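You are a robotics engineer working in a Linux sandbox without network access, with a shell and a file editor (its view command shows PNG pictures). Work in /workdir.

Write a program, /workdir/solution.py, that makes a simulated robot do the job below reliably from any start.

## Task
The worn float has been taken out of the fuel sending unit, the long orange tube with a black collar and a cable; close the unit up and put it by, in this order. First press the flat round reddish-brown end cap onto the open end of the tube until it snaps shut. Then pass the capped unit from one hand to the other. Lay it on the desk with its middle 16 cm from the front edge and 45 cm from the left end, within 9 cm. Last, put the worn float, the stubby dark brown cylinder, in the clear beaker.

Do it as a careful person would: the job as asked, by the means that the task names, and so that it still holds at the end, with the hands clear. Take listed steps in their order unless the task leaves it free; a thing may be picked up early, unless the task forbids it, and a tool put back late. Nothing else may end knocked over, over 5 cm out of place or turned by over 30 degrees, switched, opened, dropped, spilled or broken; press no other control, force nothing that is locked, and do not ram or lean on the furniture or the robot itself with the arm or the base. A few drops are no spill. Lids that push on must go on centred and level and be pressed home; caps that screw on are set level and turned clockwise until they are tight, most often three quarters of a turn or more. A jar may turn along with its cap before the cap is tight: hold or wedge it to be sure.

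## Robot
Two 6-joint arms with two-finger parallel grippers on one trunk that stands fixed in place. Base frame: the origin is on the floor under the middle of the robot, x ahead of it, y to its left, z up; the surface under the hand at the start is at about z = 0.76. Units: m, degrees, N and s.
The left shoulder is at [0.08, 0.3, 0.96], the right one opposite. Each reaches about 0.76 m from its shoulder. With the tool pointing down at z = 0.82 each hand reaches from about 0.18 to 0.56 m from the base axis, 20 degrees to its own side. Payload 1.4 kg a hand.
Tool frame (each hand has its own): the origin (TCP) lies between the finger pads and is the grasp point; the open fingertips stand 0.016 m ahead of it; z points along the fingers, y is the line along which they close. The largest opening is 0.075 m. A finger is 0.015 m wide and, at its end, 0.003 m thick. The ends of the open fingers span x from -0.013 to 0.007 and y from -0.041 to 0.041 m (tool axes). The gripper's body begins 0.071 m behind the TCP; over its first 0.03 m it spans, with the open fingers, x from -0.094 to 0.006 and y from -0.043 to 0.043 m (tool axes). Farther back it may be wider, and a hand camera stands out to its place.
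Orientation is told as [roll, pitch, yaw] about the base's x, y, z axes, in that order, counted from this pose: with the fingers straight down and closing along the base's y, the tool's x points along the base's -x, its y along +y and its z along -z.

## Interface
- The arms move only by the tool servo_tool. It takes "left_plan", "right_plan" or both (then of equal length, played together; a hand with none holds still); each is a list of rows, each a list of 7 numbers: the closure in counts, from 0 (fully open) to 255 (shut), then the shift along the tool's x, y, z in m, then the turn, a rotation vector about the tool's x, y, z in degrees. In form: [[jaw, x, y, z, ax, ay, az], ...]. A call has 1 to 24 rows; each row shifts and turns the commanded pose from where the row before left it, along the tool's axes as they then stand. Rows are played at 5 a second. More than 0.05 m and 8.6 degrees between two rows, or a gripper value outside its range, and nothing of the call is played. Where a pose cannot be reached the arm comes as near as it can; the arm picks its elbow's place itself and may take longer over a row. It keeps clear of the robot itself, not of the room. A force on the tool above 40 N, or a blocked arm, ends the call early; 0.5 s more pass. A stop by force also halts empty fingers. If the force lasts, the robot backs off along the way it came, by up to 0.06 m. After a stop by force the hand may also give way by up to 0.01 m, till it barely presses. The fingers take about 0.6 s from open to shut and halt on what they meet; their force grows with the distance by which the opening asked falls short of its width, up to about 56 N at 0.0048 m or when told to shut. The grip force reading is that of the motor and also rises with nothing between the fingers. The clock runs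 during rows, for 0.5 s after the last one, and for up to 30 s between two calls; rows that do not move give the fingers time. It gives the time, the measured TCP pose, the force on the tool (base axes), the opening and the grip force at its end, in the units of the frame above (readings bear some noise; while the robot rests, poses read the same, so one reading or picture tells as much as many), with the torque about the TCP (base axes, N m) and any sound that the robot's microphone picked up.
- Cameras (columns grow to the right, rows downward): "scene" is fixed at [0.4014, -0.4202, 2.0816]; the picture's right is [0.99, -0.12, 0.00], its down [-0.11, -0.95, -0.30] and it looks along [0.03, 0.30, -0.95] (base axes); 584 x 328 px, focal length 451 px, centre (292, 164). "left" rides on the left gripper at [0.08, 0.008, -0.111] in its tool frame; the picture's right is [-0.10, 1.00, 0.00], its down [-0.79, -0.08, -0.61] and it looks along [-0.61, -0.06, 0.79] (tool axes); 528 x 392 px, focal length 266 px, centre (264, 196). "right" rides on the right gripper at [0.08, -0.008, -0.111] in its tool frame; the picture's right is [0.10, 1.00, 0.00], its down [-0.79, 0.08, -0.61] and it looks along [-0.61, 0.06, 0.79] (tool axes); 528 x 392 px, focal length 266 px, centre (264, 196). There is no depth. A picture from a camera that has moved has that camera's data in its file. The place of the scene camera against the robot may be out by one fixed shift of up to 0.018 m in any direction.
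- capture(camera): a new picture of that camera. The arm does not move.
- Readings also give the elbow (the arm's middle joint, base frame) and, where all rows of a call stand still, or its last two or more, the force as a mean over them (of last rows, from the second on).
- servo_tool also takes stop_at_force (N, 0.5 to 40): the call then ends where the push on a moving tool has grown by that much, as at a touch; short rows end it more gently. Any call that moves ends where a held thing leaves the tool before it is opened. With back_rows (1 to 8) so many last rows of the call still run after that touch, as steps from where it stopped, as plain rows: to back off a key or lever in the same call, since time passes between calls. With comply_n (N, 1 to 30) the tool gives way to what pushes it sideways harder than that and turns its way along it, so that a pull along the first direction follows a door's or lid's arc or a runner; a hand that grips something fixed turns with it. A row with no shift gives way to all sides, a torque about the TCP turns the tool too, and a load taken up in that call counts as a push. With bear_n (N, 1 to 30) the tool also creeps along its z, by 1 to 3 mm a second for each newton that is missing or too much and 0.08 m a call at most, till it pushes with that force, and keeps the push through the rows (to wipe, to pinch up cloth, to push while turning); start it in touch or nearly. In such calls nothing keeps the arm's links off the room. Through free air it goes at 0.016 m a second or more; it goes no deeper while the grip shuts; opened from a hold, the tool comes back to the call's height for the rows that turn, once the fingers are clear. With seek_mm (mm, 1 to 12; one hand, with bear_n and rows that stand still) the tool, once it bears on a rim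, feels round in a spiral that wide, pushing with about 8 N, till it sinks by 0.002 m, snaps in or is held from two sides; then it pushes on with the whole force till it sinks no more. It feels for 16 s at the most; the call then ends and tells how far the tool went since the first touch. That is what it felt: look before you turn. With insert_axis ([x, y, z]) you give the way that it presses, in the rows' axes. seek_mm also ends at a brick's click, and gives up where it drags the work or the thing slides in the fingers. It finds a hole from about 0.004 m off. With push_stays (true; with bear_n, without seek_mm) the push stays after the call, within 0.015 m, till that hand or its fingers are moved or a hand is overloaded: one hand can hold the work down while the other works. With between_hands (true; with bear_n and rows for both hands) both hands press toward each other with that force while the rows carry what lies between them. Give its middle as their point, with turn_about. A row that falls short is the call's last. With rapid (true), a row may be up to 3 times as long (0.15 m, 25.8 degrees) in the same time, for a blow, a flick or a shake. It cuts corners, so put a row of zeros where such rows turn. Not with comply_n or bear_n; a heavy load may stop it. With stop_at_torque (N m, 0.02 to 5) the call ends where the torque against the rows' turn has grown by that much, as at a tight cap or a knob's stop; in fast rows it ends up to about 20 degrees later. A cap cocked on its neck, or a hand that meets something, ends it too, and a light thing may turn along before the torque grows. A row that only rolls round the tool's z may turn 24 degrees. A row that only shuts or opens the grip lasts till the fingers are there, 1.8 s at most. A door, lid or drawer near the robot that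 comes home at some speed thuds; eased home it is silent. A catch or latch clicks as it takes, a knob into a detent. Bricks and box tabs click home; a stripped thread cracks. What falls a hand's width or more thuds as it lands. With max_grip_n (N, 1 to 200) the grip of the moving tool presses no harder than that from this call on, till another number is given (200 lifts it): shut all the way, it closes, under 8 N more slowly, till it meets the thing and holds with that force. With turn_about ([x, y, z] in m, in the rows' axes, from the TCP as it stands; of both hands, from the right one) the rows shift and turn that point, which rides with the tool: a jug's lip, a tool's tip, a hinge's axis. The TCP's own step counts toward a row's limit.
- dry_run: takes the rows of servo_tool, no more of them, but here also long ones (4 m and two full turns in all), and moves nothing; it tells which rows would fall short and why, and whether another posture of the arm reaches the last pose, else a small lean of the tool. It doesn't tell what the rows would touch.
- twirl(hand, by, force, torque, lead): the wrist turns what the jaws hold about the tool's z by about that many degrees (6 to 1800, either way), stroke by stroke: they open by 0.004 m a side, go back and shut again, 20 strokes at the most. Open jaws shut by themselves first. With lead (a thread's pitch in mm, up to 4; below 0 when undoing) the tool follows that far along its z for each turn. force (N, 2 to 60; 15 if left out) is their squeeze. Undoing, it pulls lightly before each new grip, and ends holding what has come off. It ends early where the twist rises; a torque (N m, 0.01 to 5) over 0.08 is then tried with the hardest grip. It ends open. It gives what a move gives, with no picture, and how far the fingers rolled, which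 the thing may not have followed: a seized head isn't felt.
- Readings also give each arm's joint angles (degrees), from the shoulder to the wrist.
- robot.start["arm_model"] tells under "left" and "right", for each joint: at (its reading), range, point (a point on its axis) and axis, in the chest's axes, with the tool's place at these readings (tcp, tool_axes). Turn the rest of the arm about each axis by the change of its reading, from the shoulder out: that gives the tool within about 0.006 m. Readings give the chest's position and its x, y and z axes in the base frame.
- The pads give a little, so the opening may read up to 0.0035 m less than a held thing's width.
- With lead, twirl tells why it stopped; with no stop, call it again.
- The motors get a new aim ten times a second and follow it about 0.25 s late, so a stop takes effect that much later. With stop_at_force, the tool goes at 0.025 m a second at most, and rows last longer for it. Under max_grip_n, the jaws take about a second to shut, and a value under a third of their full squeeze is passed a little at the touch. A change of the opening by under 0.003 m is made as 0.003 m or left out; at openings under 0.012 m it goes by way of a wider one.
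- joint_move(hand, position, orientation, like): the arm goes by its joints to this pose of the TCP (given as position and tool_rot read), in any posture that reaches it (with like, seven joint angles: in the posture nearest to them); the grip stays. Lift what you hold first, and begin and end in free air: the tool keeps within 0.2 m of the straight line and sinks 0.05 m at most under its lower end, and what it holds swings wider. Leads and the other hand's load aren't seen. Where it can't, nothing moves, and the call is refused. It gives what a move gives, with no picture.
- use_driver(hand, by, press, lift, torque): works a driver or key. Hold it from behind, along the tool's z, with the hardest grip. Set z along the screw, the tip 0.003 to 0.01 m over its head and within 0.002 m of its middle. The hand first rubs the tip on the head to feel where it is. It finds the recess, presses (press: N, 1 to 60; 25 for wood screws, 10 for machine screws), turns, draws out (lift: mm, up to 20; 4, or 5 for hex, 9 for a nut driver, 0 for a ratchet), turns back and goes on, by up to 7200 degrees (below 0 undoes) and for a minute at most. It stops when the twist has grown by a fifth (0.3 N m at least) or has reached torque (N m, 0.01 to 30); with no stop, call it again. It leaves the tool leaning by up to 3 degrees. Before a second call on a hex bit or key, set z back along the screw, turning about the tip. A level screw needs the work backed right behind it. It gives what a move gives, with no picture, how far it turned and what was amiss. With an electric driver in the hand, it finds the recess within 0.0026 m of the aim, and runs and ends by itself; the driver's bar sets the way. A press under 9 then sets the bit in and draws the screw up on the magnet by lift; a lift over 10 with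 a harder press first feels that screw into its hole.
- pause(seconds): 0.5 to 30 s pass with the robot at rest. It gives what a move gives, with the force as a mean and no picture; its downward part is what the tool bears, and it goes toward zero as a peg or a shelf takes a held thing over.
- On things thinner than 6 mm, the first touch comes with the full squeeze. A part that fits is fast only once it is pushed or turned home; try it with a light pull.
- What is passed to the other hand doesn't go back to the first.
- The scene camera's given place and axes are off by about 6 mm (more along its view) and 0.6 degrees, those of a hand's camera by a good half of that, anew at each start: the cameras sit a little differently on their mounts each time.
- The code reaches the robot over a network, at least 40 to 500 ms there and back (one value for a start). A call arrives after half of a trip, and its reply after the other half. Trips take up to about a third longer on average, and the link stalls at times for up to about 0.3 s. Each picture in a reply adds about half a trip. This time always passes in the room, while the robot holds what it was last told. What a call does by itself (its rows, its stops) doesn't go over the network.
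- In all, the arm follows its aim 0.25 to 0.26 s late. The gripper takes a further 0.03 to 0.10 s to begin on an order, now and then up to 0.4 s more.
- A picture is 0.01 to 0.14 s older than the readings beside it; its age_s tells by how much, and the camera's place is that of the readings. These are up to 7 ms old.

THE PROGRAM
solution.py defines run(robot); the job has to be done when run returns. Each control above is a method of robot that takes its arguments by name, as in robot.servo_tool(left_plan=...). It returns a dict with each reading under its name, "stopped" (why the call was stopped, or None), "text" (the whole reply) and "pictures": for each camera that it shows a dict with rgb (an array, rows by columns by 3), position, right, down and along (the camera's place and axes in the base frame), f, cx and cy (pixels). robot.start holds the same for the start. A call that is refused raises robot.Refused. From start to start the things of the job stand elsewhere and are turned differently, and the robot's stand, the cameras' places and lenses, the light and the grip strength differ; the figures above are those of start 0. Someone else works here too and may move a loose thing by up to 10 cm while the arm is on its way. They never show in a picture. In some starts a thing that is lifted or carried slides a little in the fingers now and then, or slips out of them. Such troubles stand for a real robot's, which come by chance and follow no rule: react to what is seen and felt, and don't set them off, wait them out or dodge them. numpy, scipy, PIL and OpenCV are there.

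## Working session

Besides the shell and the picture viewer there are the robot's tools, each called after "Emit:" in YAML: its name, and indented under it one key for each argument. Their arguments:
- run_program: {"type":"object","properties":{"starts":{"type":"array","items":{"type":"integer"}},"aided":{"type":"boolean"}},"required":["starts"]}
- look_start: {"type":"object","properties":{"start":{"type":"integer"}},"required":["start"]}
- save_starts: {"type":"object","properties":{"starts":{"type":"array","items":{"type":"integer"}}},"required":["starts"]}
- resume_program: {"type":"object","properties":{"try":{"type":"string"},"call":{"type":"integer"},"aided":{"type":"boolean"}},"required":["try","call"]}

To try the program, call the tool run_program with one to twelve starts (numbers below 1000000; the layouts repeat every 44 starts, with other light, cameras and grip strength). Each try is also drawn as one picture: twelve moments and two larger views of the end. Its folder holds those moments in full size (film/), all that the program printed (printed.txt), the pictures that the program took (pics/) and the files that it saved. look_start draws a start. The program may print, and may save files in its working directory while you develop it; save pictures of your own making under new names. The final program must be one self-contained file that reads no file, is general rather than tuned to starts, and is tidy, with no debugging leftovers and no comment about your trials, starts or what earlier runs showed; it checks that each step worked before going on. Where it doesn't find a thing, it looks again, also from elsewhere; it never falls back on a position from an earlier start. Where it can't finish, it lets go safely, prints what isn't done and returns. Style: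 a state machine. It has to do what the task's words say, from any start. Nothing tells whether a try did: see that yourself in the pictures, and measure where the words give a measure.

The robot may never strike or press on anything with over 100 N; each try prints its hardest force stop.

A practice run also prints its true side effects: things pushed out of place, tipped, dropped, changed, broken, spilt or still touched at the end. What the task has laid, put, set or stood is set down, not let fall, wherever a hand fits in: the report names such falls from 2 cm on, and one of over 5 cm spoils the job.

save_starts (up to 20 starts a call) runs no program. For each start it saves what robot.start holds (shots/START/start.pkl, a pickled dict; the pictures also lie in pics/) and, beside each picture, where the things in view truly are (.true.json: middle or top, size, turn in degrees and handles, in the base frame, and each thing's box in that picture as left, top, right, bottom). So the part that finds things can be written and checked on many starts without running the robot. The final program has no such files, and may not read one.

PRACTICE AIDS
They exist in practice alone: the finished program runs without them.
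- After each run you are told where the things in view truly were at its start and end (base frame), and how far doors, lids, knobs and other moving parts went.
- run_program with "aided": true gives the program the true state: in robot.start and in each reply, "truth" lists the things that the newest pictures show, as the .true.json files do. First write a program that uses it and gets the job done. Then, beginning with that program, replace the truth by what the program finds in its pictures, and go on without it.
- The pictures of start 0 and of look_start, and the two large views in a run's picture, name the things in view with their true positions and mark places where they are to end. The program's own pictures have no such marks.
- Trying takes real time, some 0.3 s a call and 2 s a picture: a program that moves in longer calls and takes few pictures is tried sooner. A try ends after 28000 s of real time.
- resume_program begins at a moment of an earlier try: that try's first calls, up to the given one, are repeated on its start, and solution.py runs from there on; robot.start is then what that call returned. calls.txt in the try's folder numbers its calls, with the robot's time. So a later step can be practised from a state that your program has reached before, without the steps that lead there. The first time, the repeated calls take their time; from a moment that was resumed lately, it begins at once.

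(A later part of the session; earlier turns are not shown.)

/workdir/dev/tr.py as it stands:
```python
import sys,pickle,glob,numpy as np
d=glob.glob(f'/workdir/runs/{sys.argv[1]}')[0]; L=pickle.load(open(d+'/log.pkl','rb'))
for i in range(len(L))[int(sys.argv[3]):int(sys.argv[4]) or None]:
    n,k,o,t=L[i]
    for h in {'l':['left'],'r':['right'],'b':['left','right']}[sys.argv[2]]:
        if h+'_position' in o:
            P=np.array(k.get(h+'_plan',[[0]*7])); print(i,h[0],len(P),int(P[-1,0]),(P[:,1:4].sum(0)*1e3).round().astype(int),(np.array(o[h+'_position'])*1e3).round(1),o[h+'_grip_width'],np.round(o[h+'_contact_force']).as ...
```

Emit:
run_program:
  starts: [9,11,14,17,7]

```text
start 9: the program crashed; ended at 56 s after 42 calls; force stops 0; side effects: sender is still touched; sender/cap is still touched; picture: runs/029_start9/film.png
truly, at the start (base frame, m): fuel sending unit middle [0.413, 0.247, 0.794], turned -152.0 degrees; desk front top [0.461, -0.258, 0.76], turned -83.0 degrees; old sender float middle [0.425, -0.183, 0.775], turned -126.0 degrees; lab beaker middle [0.556, -0.154, 0.807], turned -113.0 degrees; sender connector middle [0.321, 0.196, 0.767], turned 74.0 degrees; sender cable middle [0.484, 0.172, 0.782]; connector latch middle [0.305, 0.184, 0.767], turned to -0.0 degrees (shut 0.0, open 14.0); sender end cap middle [0.431, -0.01, 0.765], turned -83.0 degrees; fuse holder cap middle [0.698, -0.201, 0.821], turned -83.0 degrees; tester switch middle [0.693, -0.16, 0.814], turned to -10.0 degrees (shut -10.0, open 10.0); test probe middle [0.592, 0.022, 0.768], turned 115.0 degrees; one amp fuse middle [0.724, -0.266, 0.767], turned -88.0 degrees; five amp fuse middle [0.727, -0.29, 0.767], turned -78.0 degrees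; fuse dish middle [0.727, -0.291, 0.77], turned -83.0 degrees; one amp fuse middle [0.73, -0.277, 0.767], turned -83.0 degrees; smoked five amp fuse middle [0.73, -0.313, 0.767], turned -83.0 degrees
truly, at the end (base frame, m): fuel sending unit middle [0.463, 0.214, 0.874], turned 64.0 degrees; desk front top [0.461, -0.258, 0.76], turned -83.0 degrees; old sender float middle [0.425, -0.183, 0.775], turned -126.0 degrees; lab beaker middle [0.556, -0.154, 0.807], turned -113.0 degrees; sender end cap middle [0.331, 0.02, 1.031], turned -43.0 degrees; sender cable middle [0.555, 0.224, 0.788]; sender connector middle [0.467, 0.074, 0.769], turned 143.0 degrees; test probe middle [0.592, 0.022, 0.768], turned 115.0 degrees; test probe middle [0.619, 0.017, 0.768], turned 111.0 degrees; black lead plug middle [0.683, 0.073, 0.797], turned -63.0 degrees; red lead plug middle [0.705, 0.044, 0.797], turned -63.0 degrees; multimeter dial middle [0.735, 0.083, 0.801], turned to 0.0 degrees (shut 0.0, open 135.0); test lead middle [0.737, 0.097, 0.764]; multimeter middle [0.749, 0.09, 0.78], turned -63.0 degrees; test lead middle [0.757, 0.097, 0.766]; tester battery middle [0.757, -0.096, 0.796], turned -83.0 degrees
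truly, parts that move: connector latch turns from 0 (shut) to 14 (open) degrees: -0 at the start, -0 to -0 on the way, -0 at the end; tester switch turns from -10 (shut) to 10 (open) degrees: -10 at the start, -10 to -10 on the way, -10 at the end; multimeter dial turns from 0 (shut) to 135 (open) degrees: 0 at the start, 0 to 0 on the way, 0 at the end
Traceback (most recent call last):
  File "solution.py", line 1371, in run
    try: _run(Spy(robot))
         ~~~~^^^^^^^^^^^^
  File "solution.py", line 1395, in _run
    try: state=state()
               ~~~~~^^
  File "solution.py", line 1178, in line_up_cap
    if self.see_mouth(0.018, 0.018, 5.5) is not None:
       ~~~~~~~~~~~~~~^^^^^^^^^^^^^^^^^^^
TypeError: Job.see_mouth() takes 3 positional arguments but 4 were given

start 11: the program crashed; ended at 71 s after 43 calls; force stops 0; side effects: sender is still touched; sender/cap is still touched; picture: runs/029_start11/film.png
truly, at the start (base frame, m): fuel sending unit middle [0.503, 0.222, 0.794], turned -160.0 degrees; desk front top [0.48, -0.285, 0.76], turned -91.0 degrees; old sender float middle [0.396, -0.092, 0.775], turned 126.0 degrees; lab beaker middle [0.586, -0.28, 0.807], turned -57.0 degrees; sender connector middle [0.404, 0.184, 0.767], turned 66.0 degrees; connector latch middle [0.387, 0.175, 0.767], turned to -0.0 degrees (shut 0.0, open 14.0); sender cable middle [0.562, 0.138, 0.782]; sender end cap middle [0.484, -0.035, 0.765], turned -91.0 degrees; fuse holder cap middle [0.722, -0.261, 0.821], turned -91.0 degrees; tester switch middle [0.723, -0.22, 0.814], turned to -10.0 degrees (shut -10.0, open 10.0); fuse dish middle [0.738, -0.354, 0.77], turned -91.0 degrees; fuel gauge tester middle [0.752, -0.21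, 0.795], turned -91.0 degrees; test probe middle [0.648, -0.026, 0.768], turned 107.0 degrees; test probe middle [0.674, -0.035, 0.768], turned 103.0 degrees; tester battery middle [0.795, -0.165, 0.796], turned -91.0 degrees
truly, at the end (base frame, m): fuel sending unit middle [0.451, 0.215, 0.872], turned 70.0 degrees; desk front top [0.48, -0.285, 0.76], turned -91.0 degrees; old sender float middle [0.396, -0.092, 0.775], turned 126.0 degrees; lab beaker middle [0.586, -0.28, 0.807], turned -57.0 degrees; sender end cap middle [0.349, 0.016, 1.005], turned -51.0 degrees; sender cable middle [0.547, 0.213, 0.795]; sender connector middle [0.439, 0.08, 0.77], turned 132.0 degrees; test probe middle [0.648, -0.026, 0.768], turned 107.0 degrees; test probe middle [0.674, -0.035, 0.768], turned 103.0 degrees; red lead plug middle [0.763, -0.02, 0.797], turned -71.0 degrees; multimeter dial middle [0.799, 0.015, 0.801], turned to 0.0 degrees (shut 0.0, open 135.0); test lead middle [0.802, 0.029, 0.764]; multimeter middle [0.813, 0.02, 0.78], turned -71.0 degrees; test lead middle [0.822, 0.026, 0.766]
truly, parts that move: connector latch turns from 0 (shut) to 14 (open) degrees: -0 at the start, -0 to -0 on the way, -0 at the end; tester switch turns from -10 (shut) to 10 (open) degrees: -10 at the start, -10 to -10 on the way, -10 at the end; multimeter dial turns from 0 (shut) to 135 (open) degrees: 0 at the start, 0 to 0 on the way, 0 at the end; fuel gauge needle turns from 0 (shut) to 100 (open) degrees: -0 at the start, -0 to -0 on the way, -0 at the end
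Traceback (most recent call last):
  File "solution.py", line 1371, in run
    try: _run(Spy(robot))
         ~~~~^^^^^^^^^^^^
  File "solution.py", line 1395, in _run
    try: state=state()
               ~~~~~^^
  File "solution.py", line 1178, in line_up_cap
    if self.see_mouth(0.018, 0.018, 5.5) is not None:
       ~~~~~~~~~~~~~~^^^^^^^^^^^^^^^^^^^
TypeError: Job.see_mouth() takes 3 positional arguments but 4 were given

start 14: the program crashed; ended at 66 s after 41 calls; force stops 0; side effects: sender is still touched; sender/cap is still touched; picture: runs/029_start14/film.png
truly, at the start (base frame, m): fuel sending unit middle [0.486, 0.15, 0.794], turned -166.0 degrees; desk front top [0.414, -0.352, 0.76], turned -97.0 degrees; old sender float middle [0.355, -0.121, 0.775], turned -58.0 degrees; lab beaker middle [0.423, -0.272, 0.807], turned -75.0 degrees; sender connector middle [0.384, 0.122, 0.767], turned 60.0 degrees; connector latch middle [0.366, 0.114, 0.767], turned to -0.0 degrees (shut 0.0, open 14.0); sender end cap middle [0.442, -0.104, 0.765], turned -97.0 degrees; fuse holder cap middle [0.657, -0.352, 0.821], turned -97.0 degrees; fuel gauge tester middle [0.692, -0.304, 0.795], turned -97.0 degrees; sender cable middle [0.537, 0.06, 0.782]; test probe middle [0.606, -0.111, 0.768], turned 101.0 degrees; test probe middle [0.631, -0.122, 0.768], turned 97.0 degrees; fuse dish middle [0.664, -0.447, 0.77], turned -97.0 degrees; tester battery middle [0.739, -0.264, 0.796], turned -97.0 degrees; red lead plug middle [0.721, -0.116, 0.797], turned -77.0 degrees; black lead plug middle [0.707, -0.082, 0.797], turned -77.0 degrees
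truly, at the end (base frame, m): fuel sending unit middle [0.464, 0.214, 0.877], turned 63.0 degrees; desk front top [0.414, -0.352, 0.76], turned -97.0 degrees; lab beaker middle [0.423, -0.272, 0.807], turned -75.0 degrees; sender end cap middle [0.357, 0.013, 0.994], turned -54.0 degrees; sender cable middle [0.554, 0.223, 0.788]; test probe middle [0.606, -0.111, 0.768], turned 101.0 degrees; test probe middle [0.631, -0.122, 0.768], turned 97.0 degrees; red lead plug middle [0.721, -0.116, 0.797], turned -77.0 degrees; multimeter dial middle [0.76, -0.085, 0.801], turned to 0.0 degrees (shut 0.0, open 135.0); test lead middle [0.765, -0.072, 0.764]; multimeter middle [0.775, -0.081, 0.78], turned -77.0 degrees; test lead middle [0.785, -0.076, 0.766]
truly, parts that move: connector latch turns from 0 (shut) to 14 (open) degrees: -0 at the start, -0 to -0 on the way, -0 at the end; multimeter dial turns from 0 (shut) to 135 (open) degrees: 0 at the start, 0 to 0 on the way, 0 at the end; tester switch turns from -10 (shut) to 10 (open) degrees: -10 at the start, -10 to -10 on the way, -10 at the end; fuel gauge needle turns from 0 (shut) to 100 (open) degrees: -0 at the start, -0 to -0 on the way, -0 at the end
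Traceback (most recent call last):
  File "solution.py", line 1371, in run
    try: _run(Spy(robot))
         ~~~~^^^^^^^^^^^^
  File "solution.py", line 1395, in _run
    try: state=state()
               ~~~~~^^
  File "solution.py", line 1178, in line_up_cap
    if self.see_mouth(0.018, 0.018, 5.5) is not None:
       ~~~~~~~~~~~~~~^^^^^^^^^^^^^^^^^^^
TypeError: Job.see_mouth() takes 3 positional arguments but 4 were given

start 17: the program crashed; ended at 62 s after 41 calls; force stops 0; side effects: sender is still touched; sender/cap is still touched; picture: runs/029_start17/film.png
truly, at the start (base frame, m): fuel sending unit middle [0.429, 0.291, 0.794], turned -154.0 degrees; desk front top [0.459, -0.216, 0.76], turned -85.0 degrees; old sender float middle [0.479, -0.117, 0.775], turned -38.0 degrees; lab beaker middle [0.479, -0.213, 0.807], turned -63.0 degrees; sender connector middle [0.335, 0.242, 0.767], turned 72.0 degrees; connector latch middle [0.319, 0.232, 0.767], turned to -0.0 degrees (shut 0.0, open 14.0); sender cable middle [0.497, 0.213, 0.782]; sender end cap middle [0.438, 0.033, 0.765], turned -85.0 degrees; test probe middle [0.6, 0.06, 0.768], turned 113.0 degrees; fuse holder cap middle [0.698, -0.166, 0.821], turned -85.0 degrees; five amp fuse middle [0.724, -0.256, 0.767], turned -80.0 degrees; fuse dish middle [0.724, -0.258, 0.77], turned -85.0 degrees; test probe middle [0.626, 0.053, 0.768], turned 109.0 degrees; one amp fuse middle [0.722, -0.232, 0.767], turned -90.0 degrees; tester switch middle [0.695, -0.126, 0.814], turned to -10.0 degrees (shut -10.0, open 10.0); fifteen amp fuse middle [0.729, -0.268, 0.767], turned -90.0 degrees
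truly, at the end (base frame, m): fuel sending unit middle [0.462, 0.213, 0.872], turned 60.0 degrees; desk front top [0.459, -0.216, 0.76], turned -85.0 degrees; old sender float middle [0.479, -0.117, 0.775], turned -38.0 degrees; lab beaker middle [0.479, -0.213, 0.807], turned -63.0 degrees; sender end cap middle [0.354, 0.014, 0.998], turned -55.0 degrees; sender cable middle [0.554, 0.22, 0.787]; sender connector middle [0.462, 0.073, 0.769], turned 141.0 degrees; test probe middle [0.6, 0.06, 0.768], turned 113.0 degrees; test probe middle [0.626, 0.053, 0.768], turned 109.0 degrees; black lead plug middle [0.692, 0.108, 0.797], turned -65.0 degrees; red lead plug middle [0.713, 0.078, 0.797], turned -65.0 degrees; multimeter dial middle [0.745, 0.116, 0.801], turned to 0.0 degrees (shut 0.0, open 135.0); test lead middle [0.747, 0.13, 0.764]; multimeter middle [0.758, 0.122, 0.78], turned -65.0 degrees; test lead middle [0.767, 0.129, 0.766]; caliper slider middle [0.864, 0.313, 0.794], slid to 0.0 (shut 0.0, open 0.15)
truly, parts that move: connector latch turns from 0 (shut) to 14 (open) degrees: -0 at the start, -0 to -0 on the way, -0 at the end; tester switch turns from -10 (shut) to 10 (open) degrees: -10 at the start, -10 to -10 on the way, -10 at the end; multimeter dial turns from 0 (shut) to 135 (open) degrees: 0 at the start, 0 to 0 on the way, 0 at the end; caliper slider slides from 0 (shut) to 150 (open) mm: 0 at the start, 0 to 0 on the way, 0 at the end
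Traceback (most recent call last):
  File "solution.py", line 1371, in run
    try: _run(Spy(robot))
         ~~~~^^^^^^^^^^^^
  File "solution.py", line 1395, in _run
    try: state=state()
               ~~~~~^^
  File "solution.py", line 1178, in line_up_cap
    if self.see_mouth(0.018, 0.018, 5.5) is not None:
       ~~~~~~~~~~~~~~^^^^^^^^^^^^^^^^^^^
TypeError: Job.see_mouth() takes 3 positional arguments but 4 were given

start 7: the program crashed; ended at 69 s after 43 calls; force stops 0; side effects: sender is still touched; sender/cap is still touched; picture: runs/029_start7/film.png
truly, at the start (base frame, m): fuel sending unit middle [0.414, 0.185, 0.794], turned -156.0 degrees; desk front top [0.431, -0.322, 0.76], turned -86.0 degrees; old sender float middle [0.367, -0.228, 0.775], turned -114.0 degrees; lab beaker middle [0.459, -0.217, 0.807], turned 136.0 degrees; sender connector middle [0.318, 0.139, 0.767], turned 70.0 degrees; connector latch middle [0.302, 0.128, 0.767], turned to -0.0 degrees (shut 0.0, open 14.0); sender cable middle [0.479, 0.105, 0.782]; sender end cap middle [0.416, -0.073, 0.765], turned -86.0 degrees; fuse holder cap middle [0.671, -0.279, 0.821], turned -86.0 degrees; tester switch middle [0.669, -0.239, 0.814], turned to -10.0 degrees (shut -10.0, open 10.0); fuel gauge tester middle [0.696, -0.226, 0.795], turned -86.0 degrees; fuse dish middle [0.695, -0.371, 0.77], turned -86.0 degrees; test probe middle [0.578, -0.051, 0.768], turned 111.0 degrees; test probe middle [0.605, -0.058, 0.768], turned 107.0 degrees; tester battery middle [0.736, -0.178, 0.796], turned -86.0 degrees; red lead plug middle [0.692, -0.035, 0.797], turned -66.0 degrees
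truly, at the end (base frame, m): fuel sending unit middle [0.462, 0.218, 0.884], turned 65.0 degrees; desk front top [0.431, -0.322, 0.76], turned -86.0 degrees; old sender float middle [0.367, -0.228, 0.775], turned -114.0 degrees; lab beaker middle [0.459, -0.217, 0.807], turned 136.0 degrees; sender end cap middle [0.341, 0.016, 1.016], turned -45.0 degrees; sender cable middle [0.555, 0.216, 0.794]; sender connector middle [0.454, 0.076, 0.769], turned 137.0 degrees; test probe middle [0.578, -0.051, 0.768], turned 111.0 degrees; test probe middle [0.605, -0.058, 0.768], turned 107.0 degrees; multimeter dial middle [0.725, 0.002, 0.801], turned to 0.0 degrees (shut 0.0, open 135.0); test lead middle [0.727, 0.016, 0.764]; multimeter middle [0.739, 0.008, 0.78], turned -66.0 degrees; test lead middle [0.748, 0.015, 0.766]; caliper slider middle [0.849, 0.196, 0.794], slid to 0.0 (shut 0.0, open 0.15); digital caliper middle [0.921, 0.196, 0.788], turned 7.0 degrees; caliper case lid middle [0.913, 0.203, 0.783], turned to -0.0 degrees (shut 0.0, open 115.0)
truly, parts that move: connector latch turns from 0 (shut) to 14 (open) degrees: -0 at the start, -0 to -0 on the way, -0 at the end; tester switch turns from -10 (shut) to 10 (open) degrees: -10 at the start, -10 to -10 on the way, -10 at the end; multimeter dial turns from 0 (shut) to 135 (open) degrees: 0 at the start, 0 to 0 on the way, 0 at the end; caliper slider slides from 0 (shut) to 150 (open) mm: 0 at the start, 0 to 0 on the way, 0 at the end; caliper case lid turns from 0 (shut) to 115 (open) degrees: -0 at the start, -0 to -0 on the way, -0 at the end
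Traceback (most recent call last):
  File "solution.py", line 1371, in run
    try: _run(Spy(robot))
         ~~~~^^^^^^^^^^^^
  File "solution.py", line 1395, in _run
    try: state=state()
               ~~~~~^^
  File "solution.py", line 1178, in line_up_cap
    if self.see_mouth(0.018, 0.018, 5.5) is not None:
       ~~~~~~~~~~~~~~^^^^^^^^^^^^^^^^^^^
TypeError: Job.see_mouth() takes 3 positional arguments but 4 were given
```

```bash
cd /workdir && for d in runs/028_* runs/029_*; do echo $d $(grep LIFT $d/notes.txt | tail -1) $(grep "push.*snap" $d/notes.txt | cut -c1-16) $(grep SETBACK $d/notes.txt | grep -v "did not snap" | cut -c1-100) $(grep -c "out of reach" $d/notes.txt); done; python3 dev/tr.py 028_start21 l 43 52
```

```text
runs/028_start11 0
runs/028_start14 0
runs/028_start17 0
runs/028_start21 [52] SETBACK a move was stopped (stopped in row 3 (left hand): the force on the tool passed its limi 0
runs/028_start7 0
runs/028_start9 0
runs/029_start11 0
runs/029_start14 0
runs/029_start17 0
runs/029_start7 0
runs/029_start9 0
43 l 2 0 [ 3  2 39] [275.1 454.2 817.5] 0.075 [0 0 3] [-39   4 140  18  84   1]
45 l 3 0 [ 3 -2 30] [282.8 454.  787.3] 0.075 [-2 -2  2] [-38  12 141   9  84   2]
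46 l 1 0 [-5  2 -1] [282.4 455.6 787.3] 0.075 [ 0 -1 -1] [-39  12 141  10  84   2]
47 l 1 255 [0 0 0] [282.3 455.8 787.1] 0.0432 [-2 -2  0] [-39  12 141  10  84   2]
48 l 1 255 [0 0 0] [282.3 455.8 787.1] 0.043 [-2 -2  0] [-39  12 141  10  84   2]
49 l 11 255 [-103    0   27] [284.  454.6 787.5] 0.0437 [-26 -20   9] [-39  27 120  36  83   0]
50 l 3 255 [-10  -3 -29] [284.5 454.7 790. ] 0.0437 [-22 -21 -13] [-39  26 119  36  83   0]
51 l 6 255 [-28 -10 -86] [279.9 453.1 789.2] 0.0435 [0 0 1] [-39  27 120  37  84   0]
```

```bash
cd /workdir && ls && wc -l src/* && cat build.sh && cat src/e_job.py
```

```text
build.sh
dev
pics
runs
shots
solution.py
src
start0
v
  132 src/a_geometry.py
  256 src/b_robot.py
  231 src/c_vision.py
  221 src/d_finders.py
  507 src/e_job.py
   20 src/x_collect.py
   19 src/x_test.py
   12 src/x_window.py
   37 src/y_debug.py
 1435 total
#!/bin/bash
cd /workdir
if [ "$1" = final ]; then cat src/[a-e]_*.py | grep -v '#D$' > solution.py; else cat src/[a-e]_*.py src/y_debug.py > solution.py; fi
python3 -c "import ast;ast.parse(open('solution.py').read())"
# ---------------------------------------------------------------- the desk

TIPS = np.array([-0.002, 0.0, FINGERTIP_Z])
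TUBE_SEAT = np.array([0.0, 0.0, -0.005])
SHOULDER_PLATE_X = 0.19
TRAVEL_Z = 0.93


def cheapest(options, possible, what):
    """The first of the (cost, option) pairs, by cost, that is possible."""
    for _, option in sorted(options, key=lambda pair: pair[0]):
        if possible(option):
            return option
    raise OutOfReach(f"no pose is within reach {what}")


def from_above(arm, anchor):
    """Ways to bring a point of the hand onto a thing's top: pairs of a cost and a function of the thing's sighting."""
    def way(swing, lean):
        return lambda seen: Pose.placing(anchor, seen.face, tool_axes(heading(arm.outward(seen.face) + swing), lean))
    return [(abs(swing) / 90 + abs(lean - 21) / 12, way(swing, lean))
            for swing in range(-90, 91, 15) for lean in (10, 21, 30, 40, 50)]


def astride(arm):
    """Ways to grip the unit where it balances."""
    def way(lean, roll):
        return lambda seen: Pose.placing(TUBE_SEAT, seen.at(BALANCE), tool_axes(-seen.axis, lean, roll * arm.sign))
    return [(abs(lean - 12) / 5 + abs(roll - 6) / 10, way(lean, roll))
            for lean in (0, 6, 12, 17, 22, 26) for roll in (-10, 0, 6, 12)]


def holding_unit(held, depth, point, forward, roll):
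    """The pose of a hand that brings the tube, `depth` from its collar, to a point, the collar lying `forward`."""
    return Pose.placing(held.at(depth), point, tool_axes(forward, -np.degrees(np.arcsin(held.axis[2])), roll))


def taking_over(tube, depth):
    """The pose in which the right hand grips the tube from the side."""
    return Pose.placing(TUBE_SEAT, tube.at(depth), tool_axes(-tube.axis, 22, -67))


def capping(held, mouth, gap):
    """The pose of a hand that holds the cap square before the tube's mouth."""
    axes = tool_axes(heading(azimuth_of(mouth.axis)), 78)
    return Pose.placing(held.at(CAP.shape.length), mouth.at(-gap), turn_between(axes @ held.axis, mouth.axis) @ axes)


def travel(arm, goal, height=TRAVEL_Z, pace=1.0):
    """Up, across and down."""
    def raised(pose):
        return pose.shifted(UP * max(height - pose.position[2], 0))
    arm.move(raised(arm.aim), raised(goal), goal, pace=pace)


def aside(arm, swing, reach, height, lean):
    """A pose that is swung by so many degrees to the arm's own side."""
    way = heading(swing * arm.sign)
    return Pose(arm.shoulder + reach * way + height * UP, tool_axes(way, lean))


class Desk:
    """What is known of the desk and of the things on it, and how the arms get to them."""

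    def __init__(self, rig):
        self.rig = rig
        self.frame = None
        self.places = {}

    @property
    def goal(self):
        return self.frame.to_room([GOAL_FROM_LEFT, GOAL_FROM_FRONT, 0])

    def park(self, *arms):
        """Swing arms out of the scene camera's view of the desk."""
        ways = {}
        for arm in arms:
            reach = across(arm.aim.position - arm.shoulder, UP)
            unfold = UP * max(0.95 - arm.aim.position[2], 0) + unit(reach) * max(0.27 - np.linalg.norm(reach), 0)
            ways[arm] = arm.aim.shifted(unfold), aside(arm, 55, 0.28, 0.96, 0)
            if np.linalg.norm(reach) < 0.2:
                arm.swing_to(ways[arm][0])
        self.rig.move(ways)

    def wide_views(self, arm):
        """Views of the desk: the scene camera's, then the hand's from several places."""
        self.park(arm)
        yield self.rig.look()
        for swing in (30, 5, -20, -45, 55):
            arm.move(aside(arm, swing, 0.33, 1.02, 15), rest=1)
            yield arm.look()

    def find_corner(self):
        """Set the desk's frame: its origin is the front left corner, x runs along the front edge and y inward."""
        front = None
        for view in self.wide_views(self.rig.left):
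            plan = Plan(view, view.origin + 0.3 * view.axes[:, 2], DESK_Z, min(view.origin[2] - DESK_Z, 1.1), 0.004)
            front = front or find_edge(plan, np.arange(-70, 70, 0.5))
            if front:
                inward, offset = front
                depth = plan.points @ inward - offset
                end = find_edge(plan, [azimuth_of(inward) - 90], (depth > 0) & (depth < 0.7))
                if end:
                    corner = inward * offset + end[0] * end[1] + DESK_Z * UP
                    self.frame = Pose(corner, np.column_stack([end[0], inward, UP]))
                    return
        raise Setback("the desk's front left corner is not to be seen")

    def guesses(self, view, thing):
        """Where on the near part of the desk a view seems to show a thing, the likeliest place first."""
        return [guess for guess in thing.guesses(view, self.frame.to_room([0.55, 0.0, 0]), 0.5)
                if -0.03 < self.frame.to_tool(guess.face)[1] < 0.4]

    def scan(self, *things):
        """Note where the scene camera shows these things."""
        view = self.rig.look()
        for thing in things:
            for self.places[thing] in self.guesses(view, thing)[:1]:
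                note('scan', thing.name, self.places[thing])  #D
                pass

    def tightness(self, points, margin, *ignored):
        """By how much points come nearer than a margin to the things on the desk."""
        worst = 0.0
        for thing, seen in self.places.items():
            tops, radius = thing.posts(seen)
            for top in tops if thing not in ignored else ():
                gaps = np.maximum(np.linalg.norm((points - top)[:, :2], axis=1) - radius, points[:, 2] - top[2])
                worst = max(worst, margin - gaps.min())
        return worst

    def hints(self, arm, thing):
        if thing in self.places:
            yield self.places[thing]
        for view in self.wide_views(arm):
            yield from self.guesses(view, thing)[:2]

    def best_way(self, arm, thing, ways, gap):
        """The cheapest way to a thing that is within reach and keeps clear of the others."""
        seen, body, options = self.places[thing], hand_points(arm.opening), []
        for cost, way in ways:
            swept = np.vstack([way(seen).backed_off(step).to_room(body) for step in np.linspace(0, gap, 8)])
            options.append((cost + 150 * self.tightness(swept, 0.02, thing), way))
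        return cheapest(options, lambda way: arm.reaches(way(seen), way(seen).backed_off(gap)), "of the " + thing.name)

    def look_at(self, arm, thing):
        """Look at a thing from the hand. Gives how far it is from where it was thought to be, or None if unseen."""
        found = thing.find(arm.masked(arm.look()), self.places[thing])
        note('close', thing.name, found, found and (found.face - self.places[thing].face) * 1e3)  #D
        if found is None:
            return None
        before, self.places[thing] = self.places[thing], found
        return np.linalg.norm(found.face - before.face)

    def follow(self, arm, thing, ways, gaps):
        """Go toward a thing along the fingers, looking anew at each gap, and begin again if it has moved."""
        for _ in range(5):
            way = self.best_way(arm, thing, ways, gaps[0])
            travel(arm, way(self.places[thing]).backed_off(gaps[0]))
            for gap in gaps:
                if gap != gaps[0]:
                    arm.settle(way(self.places[thing]).backed_off(gap), 0.004, 2)
                moved = self.look_at(arm, thing)
                if moved is None and gap == gaps[0]:
                    return None
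                if moved is None or moved > 0.01 + 0.2 * gap:
                    arm.move(arm.aim.backed_off(gaps[0] - gap))
                    break
            else:
                return way
        return None

    def close_in(self, arm, thing, ways, gaps):
        """Bring a hand close to a thing, searching for it if need be. Gives the way that was taken."""
        for self.places[thing] in self.hints(arm, thing):
            with contextlib.suppress(OutOfReach):
                way = self.follow(arm, thing, ways, gaps)
                if way:
                    return way
        self.places.pop(thing, None)
        raise Setback(f"the {thing.name} is nowhere within reach")


# ---------------------------------------------------------------- the job

class Job:
    """The state machine: each state does one step, checks it, and gives the next state."""

    def __init__(self, robot):
        self.rig = Rig(robot)
        self.left, self.right = self.rig.left, self.rig.right
        self.desk = Desk(self.rig)
        self.to_do = {"cap": "press the cap onto the tube", "pass": "pass the unit to the other hand",
                      "lay": "lay the unit at its place", "float": "put the float in the beaker"}
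        self.mouth = None
        self.lifts = itertools.cycle((0, 0, 0.003, -0.003))
        self.resting = {}

    # -------- helpers

    def see_load(self, arm, shift, lean, least_support):
        """Look how a thing lies in the hand, as it may have slid or swivelled between the pads. Gives the view."""
        arm.check_load()
        view, pads = arm.look(), -arm.held.face @ arm.held.axis
        found = arm.load.shape.fit(view, arm.held.in_room(arm.pose), shift, shift, lean, pivot=max(pads, 0))
        note(arm.load.name, 'in', arm.side, arm.opening, found.in_tool(arm.pose), 'was', arm.held)  #D
        if found.support > least_support:
            arm.held = found.in_tool(arm.pose)
        return view

    def pick_up(self, arm, thing, *squeezes):
        arm.grip(thing, self.desk.places[thing], *squeezes)
        self.resting[arm] = arm.pose
        if thing is UNIT:
            arm.weight = UNIT_WEIGHT
            seen = self.desk.places[UNIT]
            covered = TUBE_LENGTH * (seen.at(np.linspace(0, TUBE_LENGTH))[:, 0] < SHOULDER_PLATE_X).mean()
            if covered:
                arm.move(arm.aim.shifted(-covered * across(seen.axis, UP)), pace=0.3)
        arm.move(arm.aim.shifted(0.03 * UP), pace=0.4)
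        arm.check_load()
        del self.desk.places[thing]

    def set_down(self, arm):
        """Lower what a hand holds until the desk bears it, let go and draw back."""
        thing = arm.load
        arm.settle(self.resting[arm].shifted(0.015 * UP), 0.004, 2, pace=0.4)
        slack = arm.pose.position[2] - arm.aim.position[2]
        for _ in range(12):
            arm.move(arm.aim.shifted(-0.006 * UP), pace=0.2)
            note('lower', (arm.pose.position - self.resting[arm].position) * 1e3, arm.pose.position[2] - arm.aim.position[2] - slack, self.rig.reading[arm.side + '_contact_force'])  #D
            if arm.pose.position[2] - arm.aim.position[2] - slack > 0.009 + 0.002 * arm.weight:
                break
        self.rig.ease({arm: 0})
        self.desk.places[thing] = arm.held.in_room(arm.pose)
        arm.open(arm.opening + 0.014)
        arm.move(arm.aim.backed_off(0.14), pace=0.6)

    def see_mouth(self, doubt, lean):
        """Look at the cap and at the mouth beyond it. Gives how far the mouth was off, or None if unseen."""
        arm = self.right
        view = arm.masked(self.see_load(arm, 0.002, 2, 0.7))
        found = MOUTH.centred_on_hole(view, MOUTH.fit(view, self.mouth, doubt, doubt, lean))
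        mouth_note(self, found)  #D
        if found.support < 0.75:
            return None
        before, self.mouth = self.mouth, found
        return np.linalg.norm(found.face - before.face)

    def unit_is_at_goal(self):
        return np.linalg.norm((self.desk.places[UNIT].at(MIDDLE) - self.desk.goal)[:2]) < GOAL_RADIUS - 0.015

    # -------- states

    def survey(self):
        for arm in (self.left, self.right):
            arm.calibrate()
        self.desk.park(self.left, self.right)
        self.desk.find_corner()
        self.desk.park(self.left)
        self.desk.scan(UNIT, CAP, FLOAT, BEAKER)
        note('goal', self.desk.goal)  #D
        return self.choose_step

    def choose_step(self):
        if self.desk.frame is None:
            return self.survey
        if "cap" in self.to_do and self.right.load is not CAP:
            return self.take_cap
        if "lay" in self.to_do and UNIT not in (self.left.load, self.right.load):
            return self.take_unit
        for step, state in (("cap", self.brace_unit), ("pass", self.hand_over), ("lay", self.lay_unit)):
            if step in self.to_do:
                return state
        if "float" in self.to_do:
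            return self.put_float if FLOAT in (self.left.load, self.right.load) else self.take_float
        return None

    def recover(self):
        """Find out what each hand still holds, and draw the hands back."""
        for arm in (self.right, self.left):
            arm.push = np.zeros(3)
            arm.move(arm.pose, rest=2)
            if arm.jaw == 255 and not arm.holds(arm.load):
                arm.open(arm.opening + 0.008)
            arm.move(arm.aim.backed_off(0.05), pace=0.4)
        return self.choose_step

    def take_cap(self):
        arm = self.right
        arm.open(0.064)
        way = self.desk.close_in(arm, CAP, from_above(arm, TIPS), (0.14, 0.06, 0.018))
        arm.settle(way(self.desk.places[CAP]), 0.0015)
        arm.move(arm.aim.shifted(-0.012 * UP), pace=0.15)
        self.pick_up(arm, CAP, 20, 200)
        arm.move(arm.aim.backed_off(0.1))
        self.see_load(arm, 0.003, 4, 0.6)
        travel(arm, aside(arm, -15, 0.38, TRAVEL_Z, 21))
        return self.choose_step

    def take_unit(self):
        arm = self.left if "pass" in self.to_do else self.right
        arm.open()
        way = self.desk.close_in(arm, UNIT, astride(arm), (0.15, 0.07, 0.03))
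        arm.settle(way(self.desk.places[UNIT]), 0.002, 3, pace=0.3)
        self.pick_up(arm, UNIT, 20, 200)
        arm.move(arm.aim.shifted(0.09 * UP), pace=0.5)
        self.see_load(arm, 0.003, 3, 0.4)
        return self.choose_step

    def brace_unit(self):
        """Tilt the unit, mouth up, and rest its other end on the desk, so that it stands firm against the push."""
        left, right, options = self.left, self.right, []
        for x, y, swing in itertools.product(np.arange(-0.12, 0.07, 0.03), np.arange(-0.06, 0.16, 0.03), (0, 12, 24)):
            mouth = Sighting(np.array([0.38 + x, 0.075 + y, DESK_Z + 0.216]), heading(60 + swing, -33))
            pose = holding_unit(left.held, BALANCE, mouth.at(TUBE_LENGTH - BALANCE), heading(60 + swing, -41), 10)
            foot = self.desk.frame.to_tool(mouth.at(UNIT_LENGTH))
            if 0.05 < foot[0] < 0.38 and 0.05 < foot[1] < 0.3:
                tightness = self.desk.tightness(mouth.at(np.linspace(0, UNIT_LENGTH, 12)), 0.07)
                options.append((np.hypot(x, y) + swing / 400 + 3 * tightness, (pose, mouth)))
        braced, self.mouth = cheapest(options, lambda option: left.reaches(option[0]) and right.reaches(
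            *(capping(right.held, option[1], gap) for gap in (-0.02, 0.07))), "for pressing the cap on")
        note('brace', self.mouth)  #D
        left.weight = UNIT_WEIGHT
        left.move(braced.shifted(0.05 * UP), pace=0.6)
        self.rig.bear({left: (0, 0)}, 2)
        left.settle(braced, 0.004, 2, pace=0.3)
        left.check_load()
        staged = capping(right.held, self.mouth, 0.07)
        travel(right, staged.shifted(0.1 * heading(azimuth_of(self.mouth.axis) - 110)), staged.position[2])
        return self.line_up_cap

    def line_up_cap(self):
        """Bring the cap before the mouth, judging both in the same pictures."""
        arm = self.right
        for shift in (0 * UP, 0.025 * UP, -0.025 * np.cross(UP, self.mouth.axis), 0.025 * np.cross(UP, self.mouth.axis)):
            arm.settle(capping(arm.held, self.mouth, 0.07).shifted(shift), 0.0045, 2)
            if self.see_mouth(0.018, 0.018, 5.5) is not None:
                break
        else:
            raise Setback("the tube's mouth is not to be seen")
        for _ in range(4):
            arm.settle(capping(arm.held, self.mouth, 0.03), 0.0025, 5)
            moved = self.see_mouth(0.006, 0.006, 3)
            if moved is not None and moved < 0.005:
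                return self.press_cap
        raise Setback("the tube's mouth does not keep still")

    def press_cap(self):
        left, right, lift = self.left, self.right, next(self.lifts) * UP
        for gap in (0.014, 0.004):
            goal = capping(right.held, self.mouth, gap).shifted(lift)
            right.settle(goal, 0.001 + 0.05 * gap, 5)
            right.trim(goal.position, self.mouth.axis)
            note('trimmed', gap, (right.pose.position - goal.position) * 1e3)  #D
            if gap > 0.01:
                found = MOUTH.tracked(right.masked(right.look()), self.mouth)
                mouth_note(self, found)  #D
                self.mouth = found if found.support > 0.65 else self.mouth
        self.rig.heard = ""
        for force in range(3, 34, 3):
            push = force * self.mouth.axis
            self.rig.bear({left: (-push, 0), right: (push + 0.06 * force * UP, 0)}, 3)
            force == 6 and right.look()  #D
            note('push', force, left.pose.position * 1e3, right.pose.position * 1e3, self.rig.heard)  #D
            if "snap" in self.rig.heard or np.linalg.norm(across(right.pose.position - goal.position, self.mouth.axis)) > 0.012:
                break
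        right.look()  #D
        self.rig.ease({left: 0, right: 0})
        if "snap" not in self.rig.heard:
            right.move(right.aim.shifted(-0.04 * self.mouth.axis), pace=0.3)
            raise Setback("the cap did not snap shut", self.line_up_cap)
        cap = right.held.in_room(right.pose)
        del self.to_do["cap"]
        right.open()
        right.move(right.aim.shifted(-0.06 * self.mouth.axis), pace=0.5)
        view = right.look()
        note('capped', CAP.shape.fit(view, cap, 0.008, 0.008, 5), MOUTH.fit(view, self.mouth, 0.008, 0.008, 5), cap)  #D
        right.move(right.aim.shifted(0.12 * heading(azimuth_of(self.mouth.axis) - 130)))
        return self.choose_step

    def hand_over(self):
        left, right, options = self.left, self.right, []
        self.see_load(left, 0.003, 4, 0.4)
        for x, y, swing in itertools.product(np.arange(-0.12, 0.05, 0.04), np.arange(0, 0.25, 0.04), (0, -15, 15, 30)):
            forward, seat = heading(10 + swing), np.array([0.46 + x, 0.07 + y, 0.96])
            tube = Sighting(seat + BALANCE * forward, -forward)
            trespass = max(self.desk.frame.to_tool(tube.face)[0] - GOAL_FROM_LEFT, 0)
            options.append((np.hypot(x, y) + abs(swing) / 300 + 3 * trespass,
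                            (holding_unit(left.held, BALANCE, seat, forward, 45), taking_over(tube, BALANCE + 0.05))))
        giving, taking = cheapest(options, lambda poses: left.reaches(poses[0]) and right.reaches(
            poses[1].backed_off(-0.02), poses[1].backed_off(0.1)), "for passing the unit")
        note('pass', giving.position, taking.position)  #D
        right.open()
        travel(right, taking.backed_off(0.17))
        self.rig.bear({left: (0, UNIT_WEIGHT)}, 2)
        left.move(left.aim.shifted(0.05 * UP), giving, pace=0.6)
        self.see_load(left, 0.003, 4, 0.4)
        tube = left.held.in_room(left.pose)
        depth = (left.pose.position - tube.face) @ tube.axis + 0.05
        for gap in (0.09, 0.045):
            right.settle(taking_over(tube, depth).backed_off(gap), 0.004, 2)
            found = UNIT.shape.fit(right.look(), tube, 0.1 * gap, 0.1 * gap, 5)
            note('unit by right', gap, found, (found.face - tube.face) * 1e3)  #D
            if found.support < 0.4:
                raise Setback("the right hand does not see the unit")
            tube = found
        right.settle(taking_over(tube, depth), 0.002, 3, pace=0.5)
        right.grip(UNIT, tube, 20, 200)
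        self.rig.ease({left: 0, right: UNIT_WEIGHT})
        left.open()
        del self.to_do["pass"]
        left.move(left.aim.backed_off(0.1), pace=0.5)
        self.desk.park(left)
        return self.choose_step

    def lay_unit(self):
        """Lay it collar first, a little left of the goal: let go, it may roll to the right onto its heavy side."""
        arm, frame, options = self.right, self.desk.frame, []
        body, along = hand_points(0.058), np.linspace(-0.5, 0.5, 12)[:, None] * UNIT_LENGTH
        for x, y, swing, roll in itertools.product((-0.04, -0.025, 0, 0.025, 0.045), (-0.02, 0, 0.02),
                                                   range(-60, 51, 10), (-12, -25, -35, -45)):
            middle = frame.to_room([GOAL_FROM_LEFT + x, GOAL_FROM_FRONT + y, 0.031])
            forward = heading(azimuth_of(frame.axes[:, 1]) + swing, -3)
            hand = holding_unit(arm.held, MIDDLE, middle, forward, roll).to_room(body)
            tube_and_cable = middle + along * forward + 0.03 * frame.axes[:, 0]
            tightness = self.desk.tightness(hand, 0.03) + self.desk.tightness(tube_and_cable, 0.08) / 2
            options.append((np.hypot(x + 0.025, y) + abs(swing - 10) / 800 + abs(roll + 25) / 600 + 4 * tightness,
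                            (middle, forward, roll)))
        lying = cheapest(options, lambda lying: arm.reaches(holding_unit(arm.held, MIDDLE, *lying)),
                         "for laying the unit down")
        note('lay', frame.to_tool(lying[0]), azimuth_of(lying[1]), lying[2])  #D
        self.resting[arm] = holding_unit(arm.held, MIDDLE, *lying)
        arm.move(self.resting[arm].shifted(0.13 * UP), self.resting[arm].shifted(0.05 * UP), pace=0.6)
        self.see_load(arm, 0.002, 3, 0.6)
        self.resting[arm] = holding_unit(arm.held, MIDDLE, *lying)
        self.set_down(arm)
        return self.check_unit

    def check_unit(self):
        self.desk.park(self.right, self.left)
        self.desk.scan(UNIT, FLOAT, BEAKER)
        note('laid', (self.desk.places[UNIT].at(MIDDLE) - self.desk.goal) * 1e3)  #D
        if not self.unit_is_at_goal():
            raise Setback("the unit does not lie at its place", self.take_unit)
        del self.to_do["lay"]
        return self.choose_step

    def take_float(self):
        spots = [self.desk.places[thing].face for thing in (FLOAT, BEAKER) if thing in self.desk.places]
        arm = min((self.right, self.left),
                  key=lambda arm: max((np.linalg.norm(spot - arm.shoulder) for spot in spots), default=0))
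        arm.open(0.052)
        way = self.desk.close_in(arm, FLOAT, from_above(arm, TIPS + [0.003, 0, 0]), (0.14, 0.06, 0.018))
        arm.settle(way(self.desk.places[FLOAT]).shifted(-0.009 * UP), 0.0015, 5)
        self.pick_up(arm, FLOAT, 30)
        arm.move(arm.aim.backed_off(0.1))
        self.see_load(arm, 0.002, 4, 0.6)
        return self.choose_step

    def put_float(self):
        """Reach into the beaker as far as the fingers fit, and let go."""
        arm = self.left if self.left.load is FLOAT else self.right
        way = self.desk.close_in(arm, BEAKER, from_above(arm, TIPS), (0.11, 0.05))
        over = way(self.desk.places[BEAKER])
        arm.settle(over.shifted(0.035 * UP), 0.003, 2)
        arm.settle(over.shifted(0.005 * UP), 0.002, 3, pace=0.4)
        moved = self.desk.look_at(arm, BEAKER)
        over = way(self.desk.places[BEAKER])
        arm.settle(over.shifted(-0.006 * UP), 0.0015, 4, pace=0.4)
        arm.settle(over.shifted(-0.017 * UP), 0.002, 2, pace=0.2)
        arm.look()  #D
        arm.open(2 * FLOAT.radius + 0.005)
        arm.move(arm.aim.shifted(0.035 * UP), pace=0.3)
        arm.move(over.backed_off(0.09))
        arm.look()  #D
        del self.to_do["float"]
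        self.desk.park(arm)
        self.rig.look()  #D
        return self.choose_step

    def give_up(self):
        """Put down whatever is held and clear the hands."""
        for arm in (self.right, self.left):
            with contextlib.suppress(Setback):
                if arm.holds(arm.load):
                    travel(arm, self.resting[arm].shifted(0.05 * UP), pace=0.6)
                    self.set_down(arm)
            with contextlib.suppress(Setback):
                arm.open()
                self.desk.park(arm)


def run(robot):
    job = Job(robot)
    state, setbacks = job.survey, collections.Counter()
    while state:
        TAG[0] = state.__name__; state == job.choose_step or note('STATE', state.__name__)  #D
        try:
            state = state()
        except Setback as setback:
            print(f"{state.__name__}: {setback.reason}")
            note('SETBACK', setback.reason)  #D
            setbacks[state] += 1
            state = job.give_up if setbacks[state] > 5 else setback.next_state or job.recover
    for step in job.to_do.values():
        print("Not done:", step)
```

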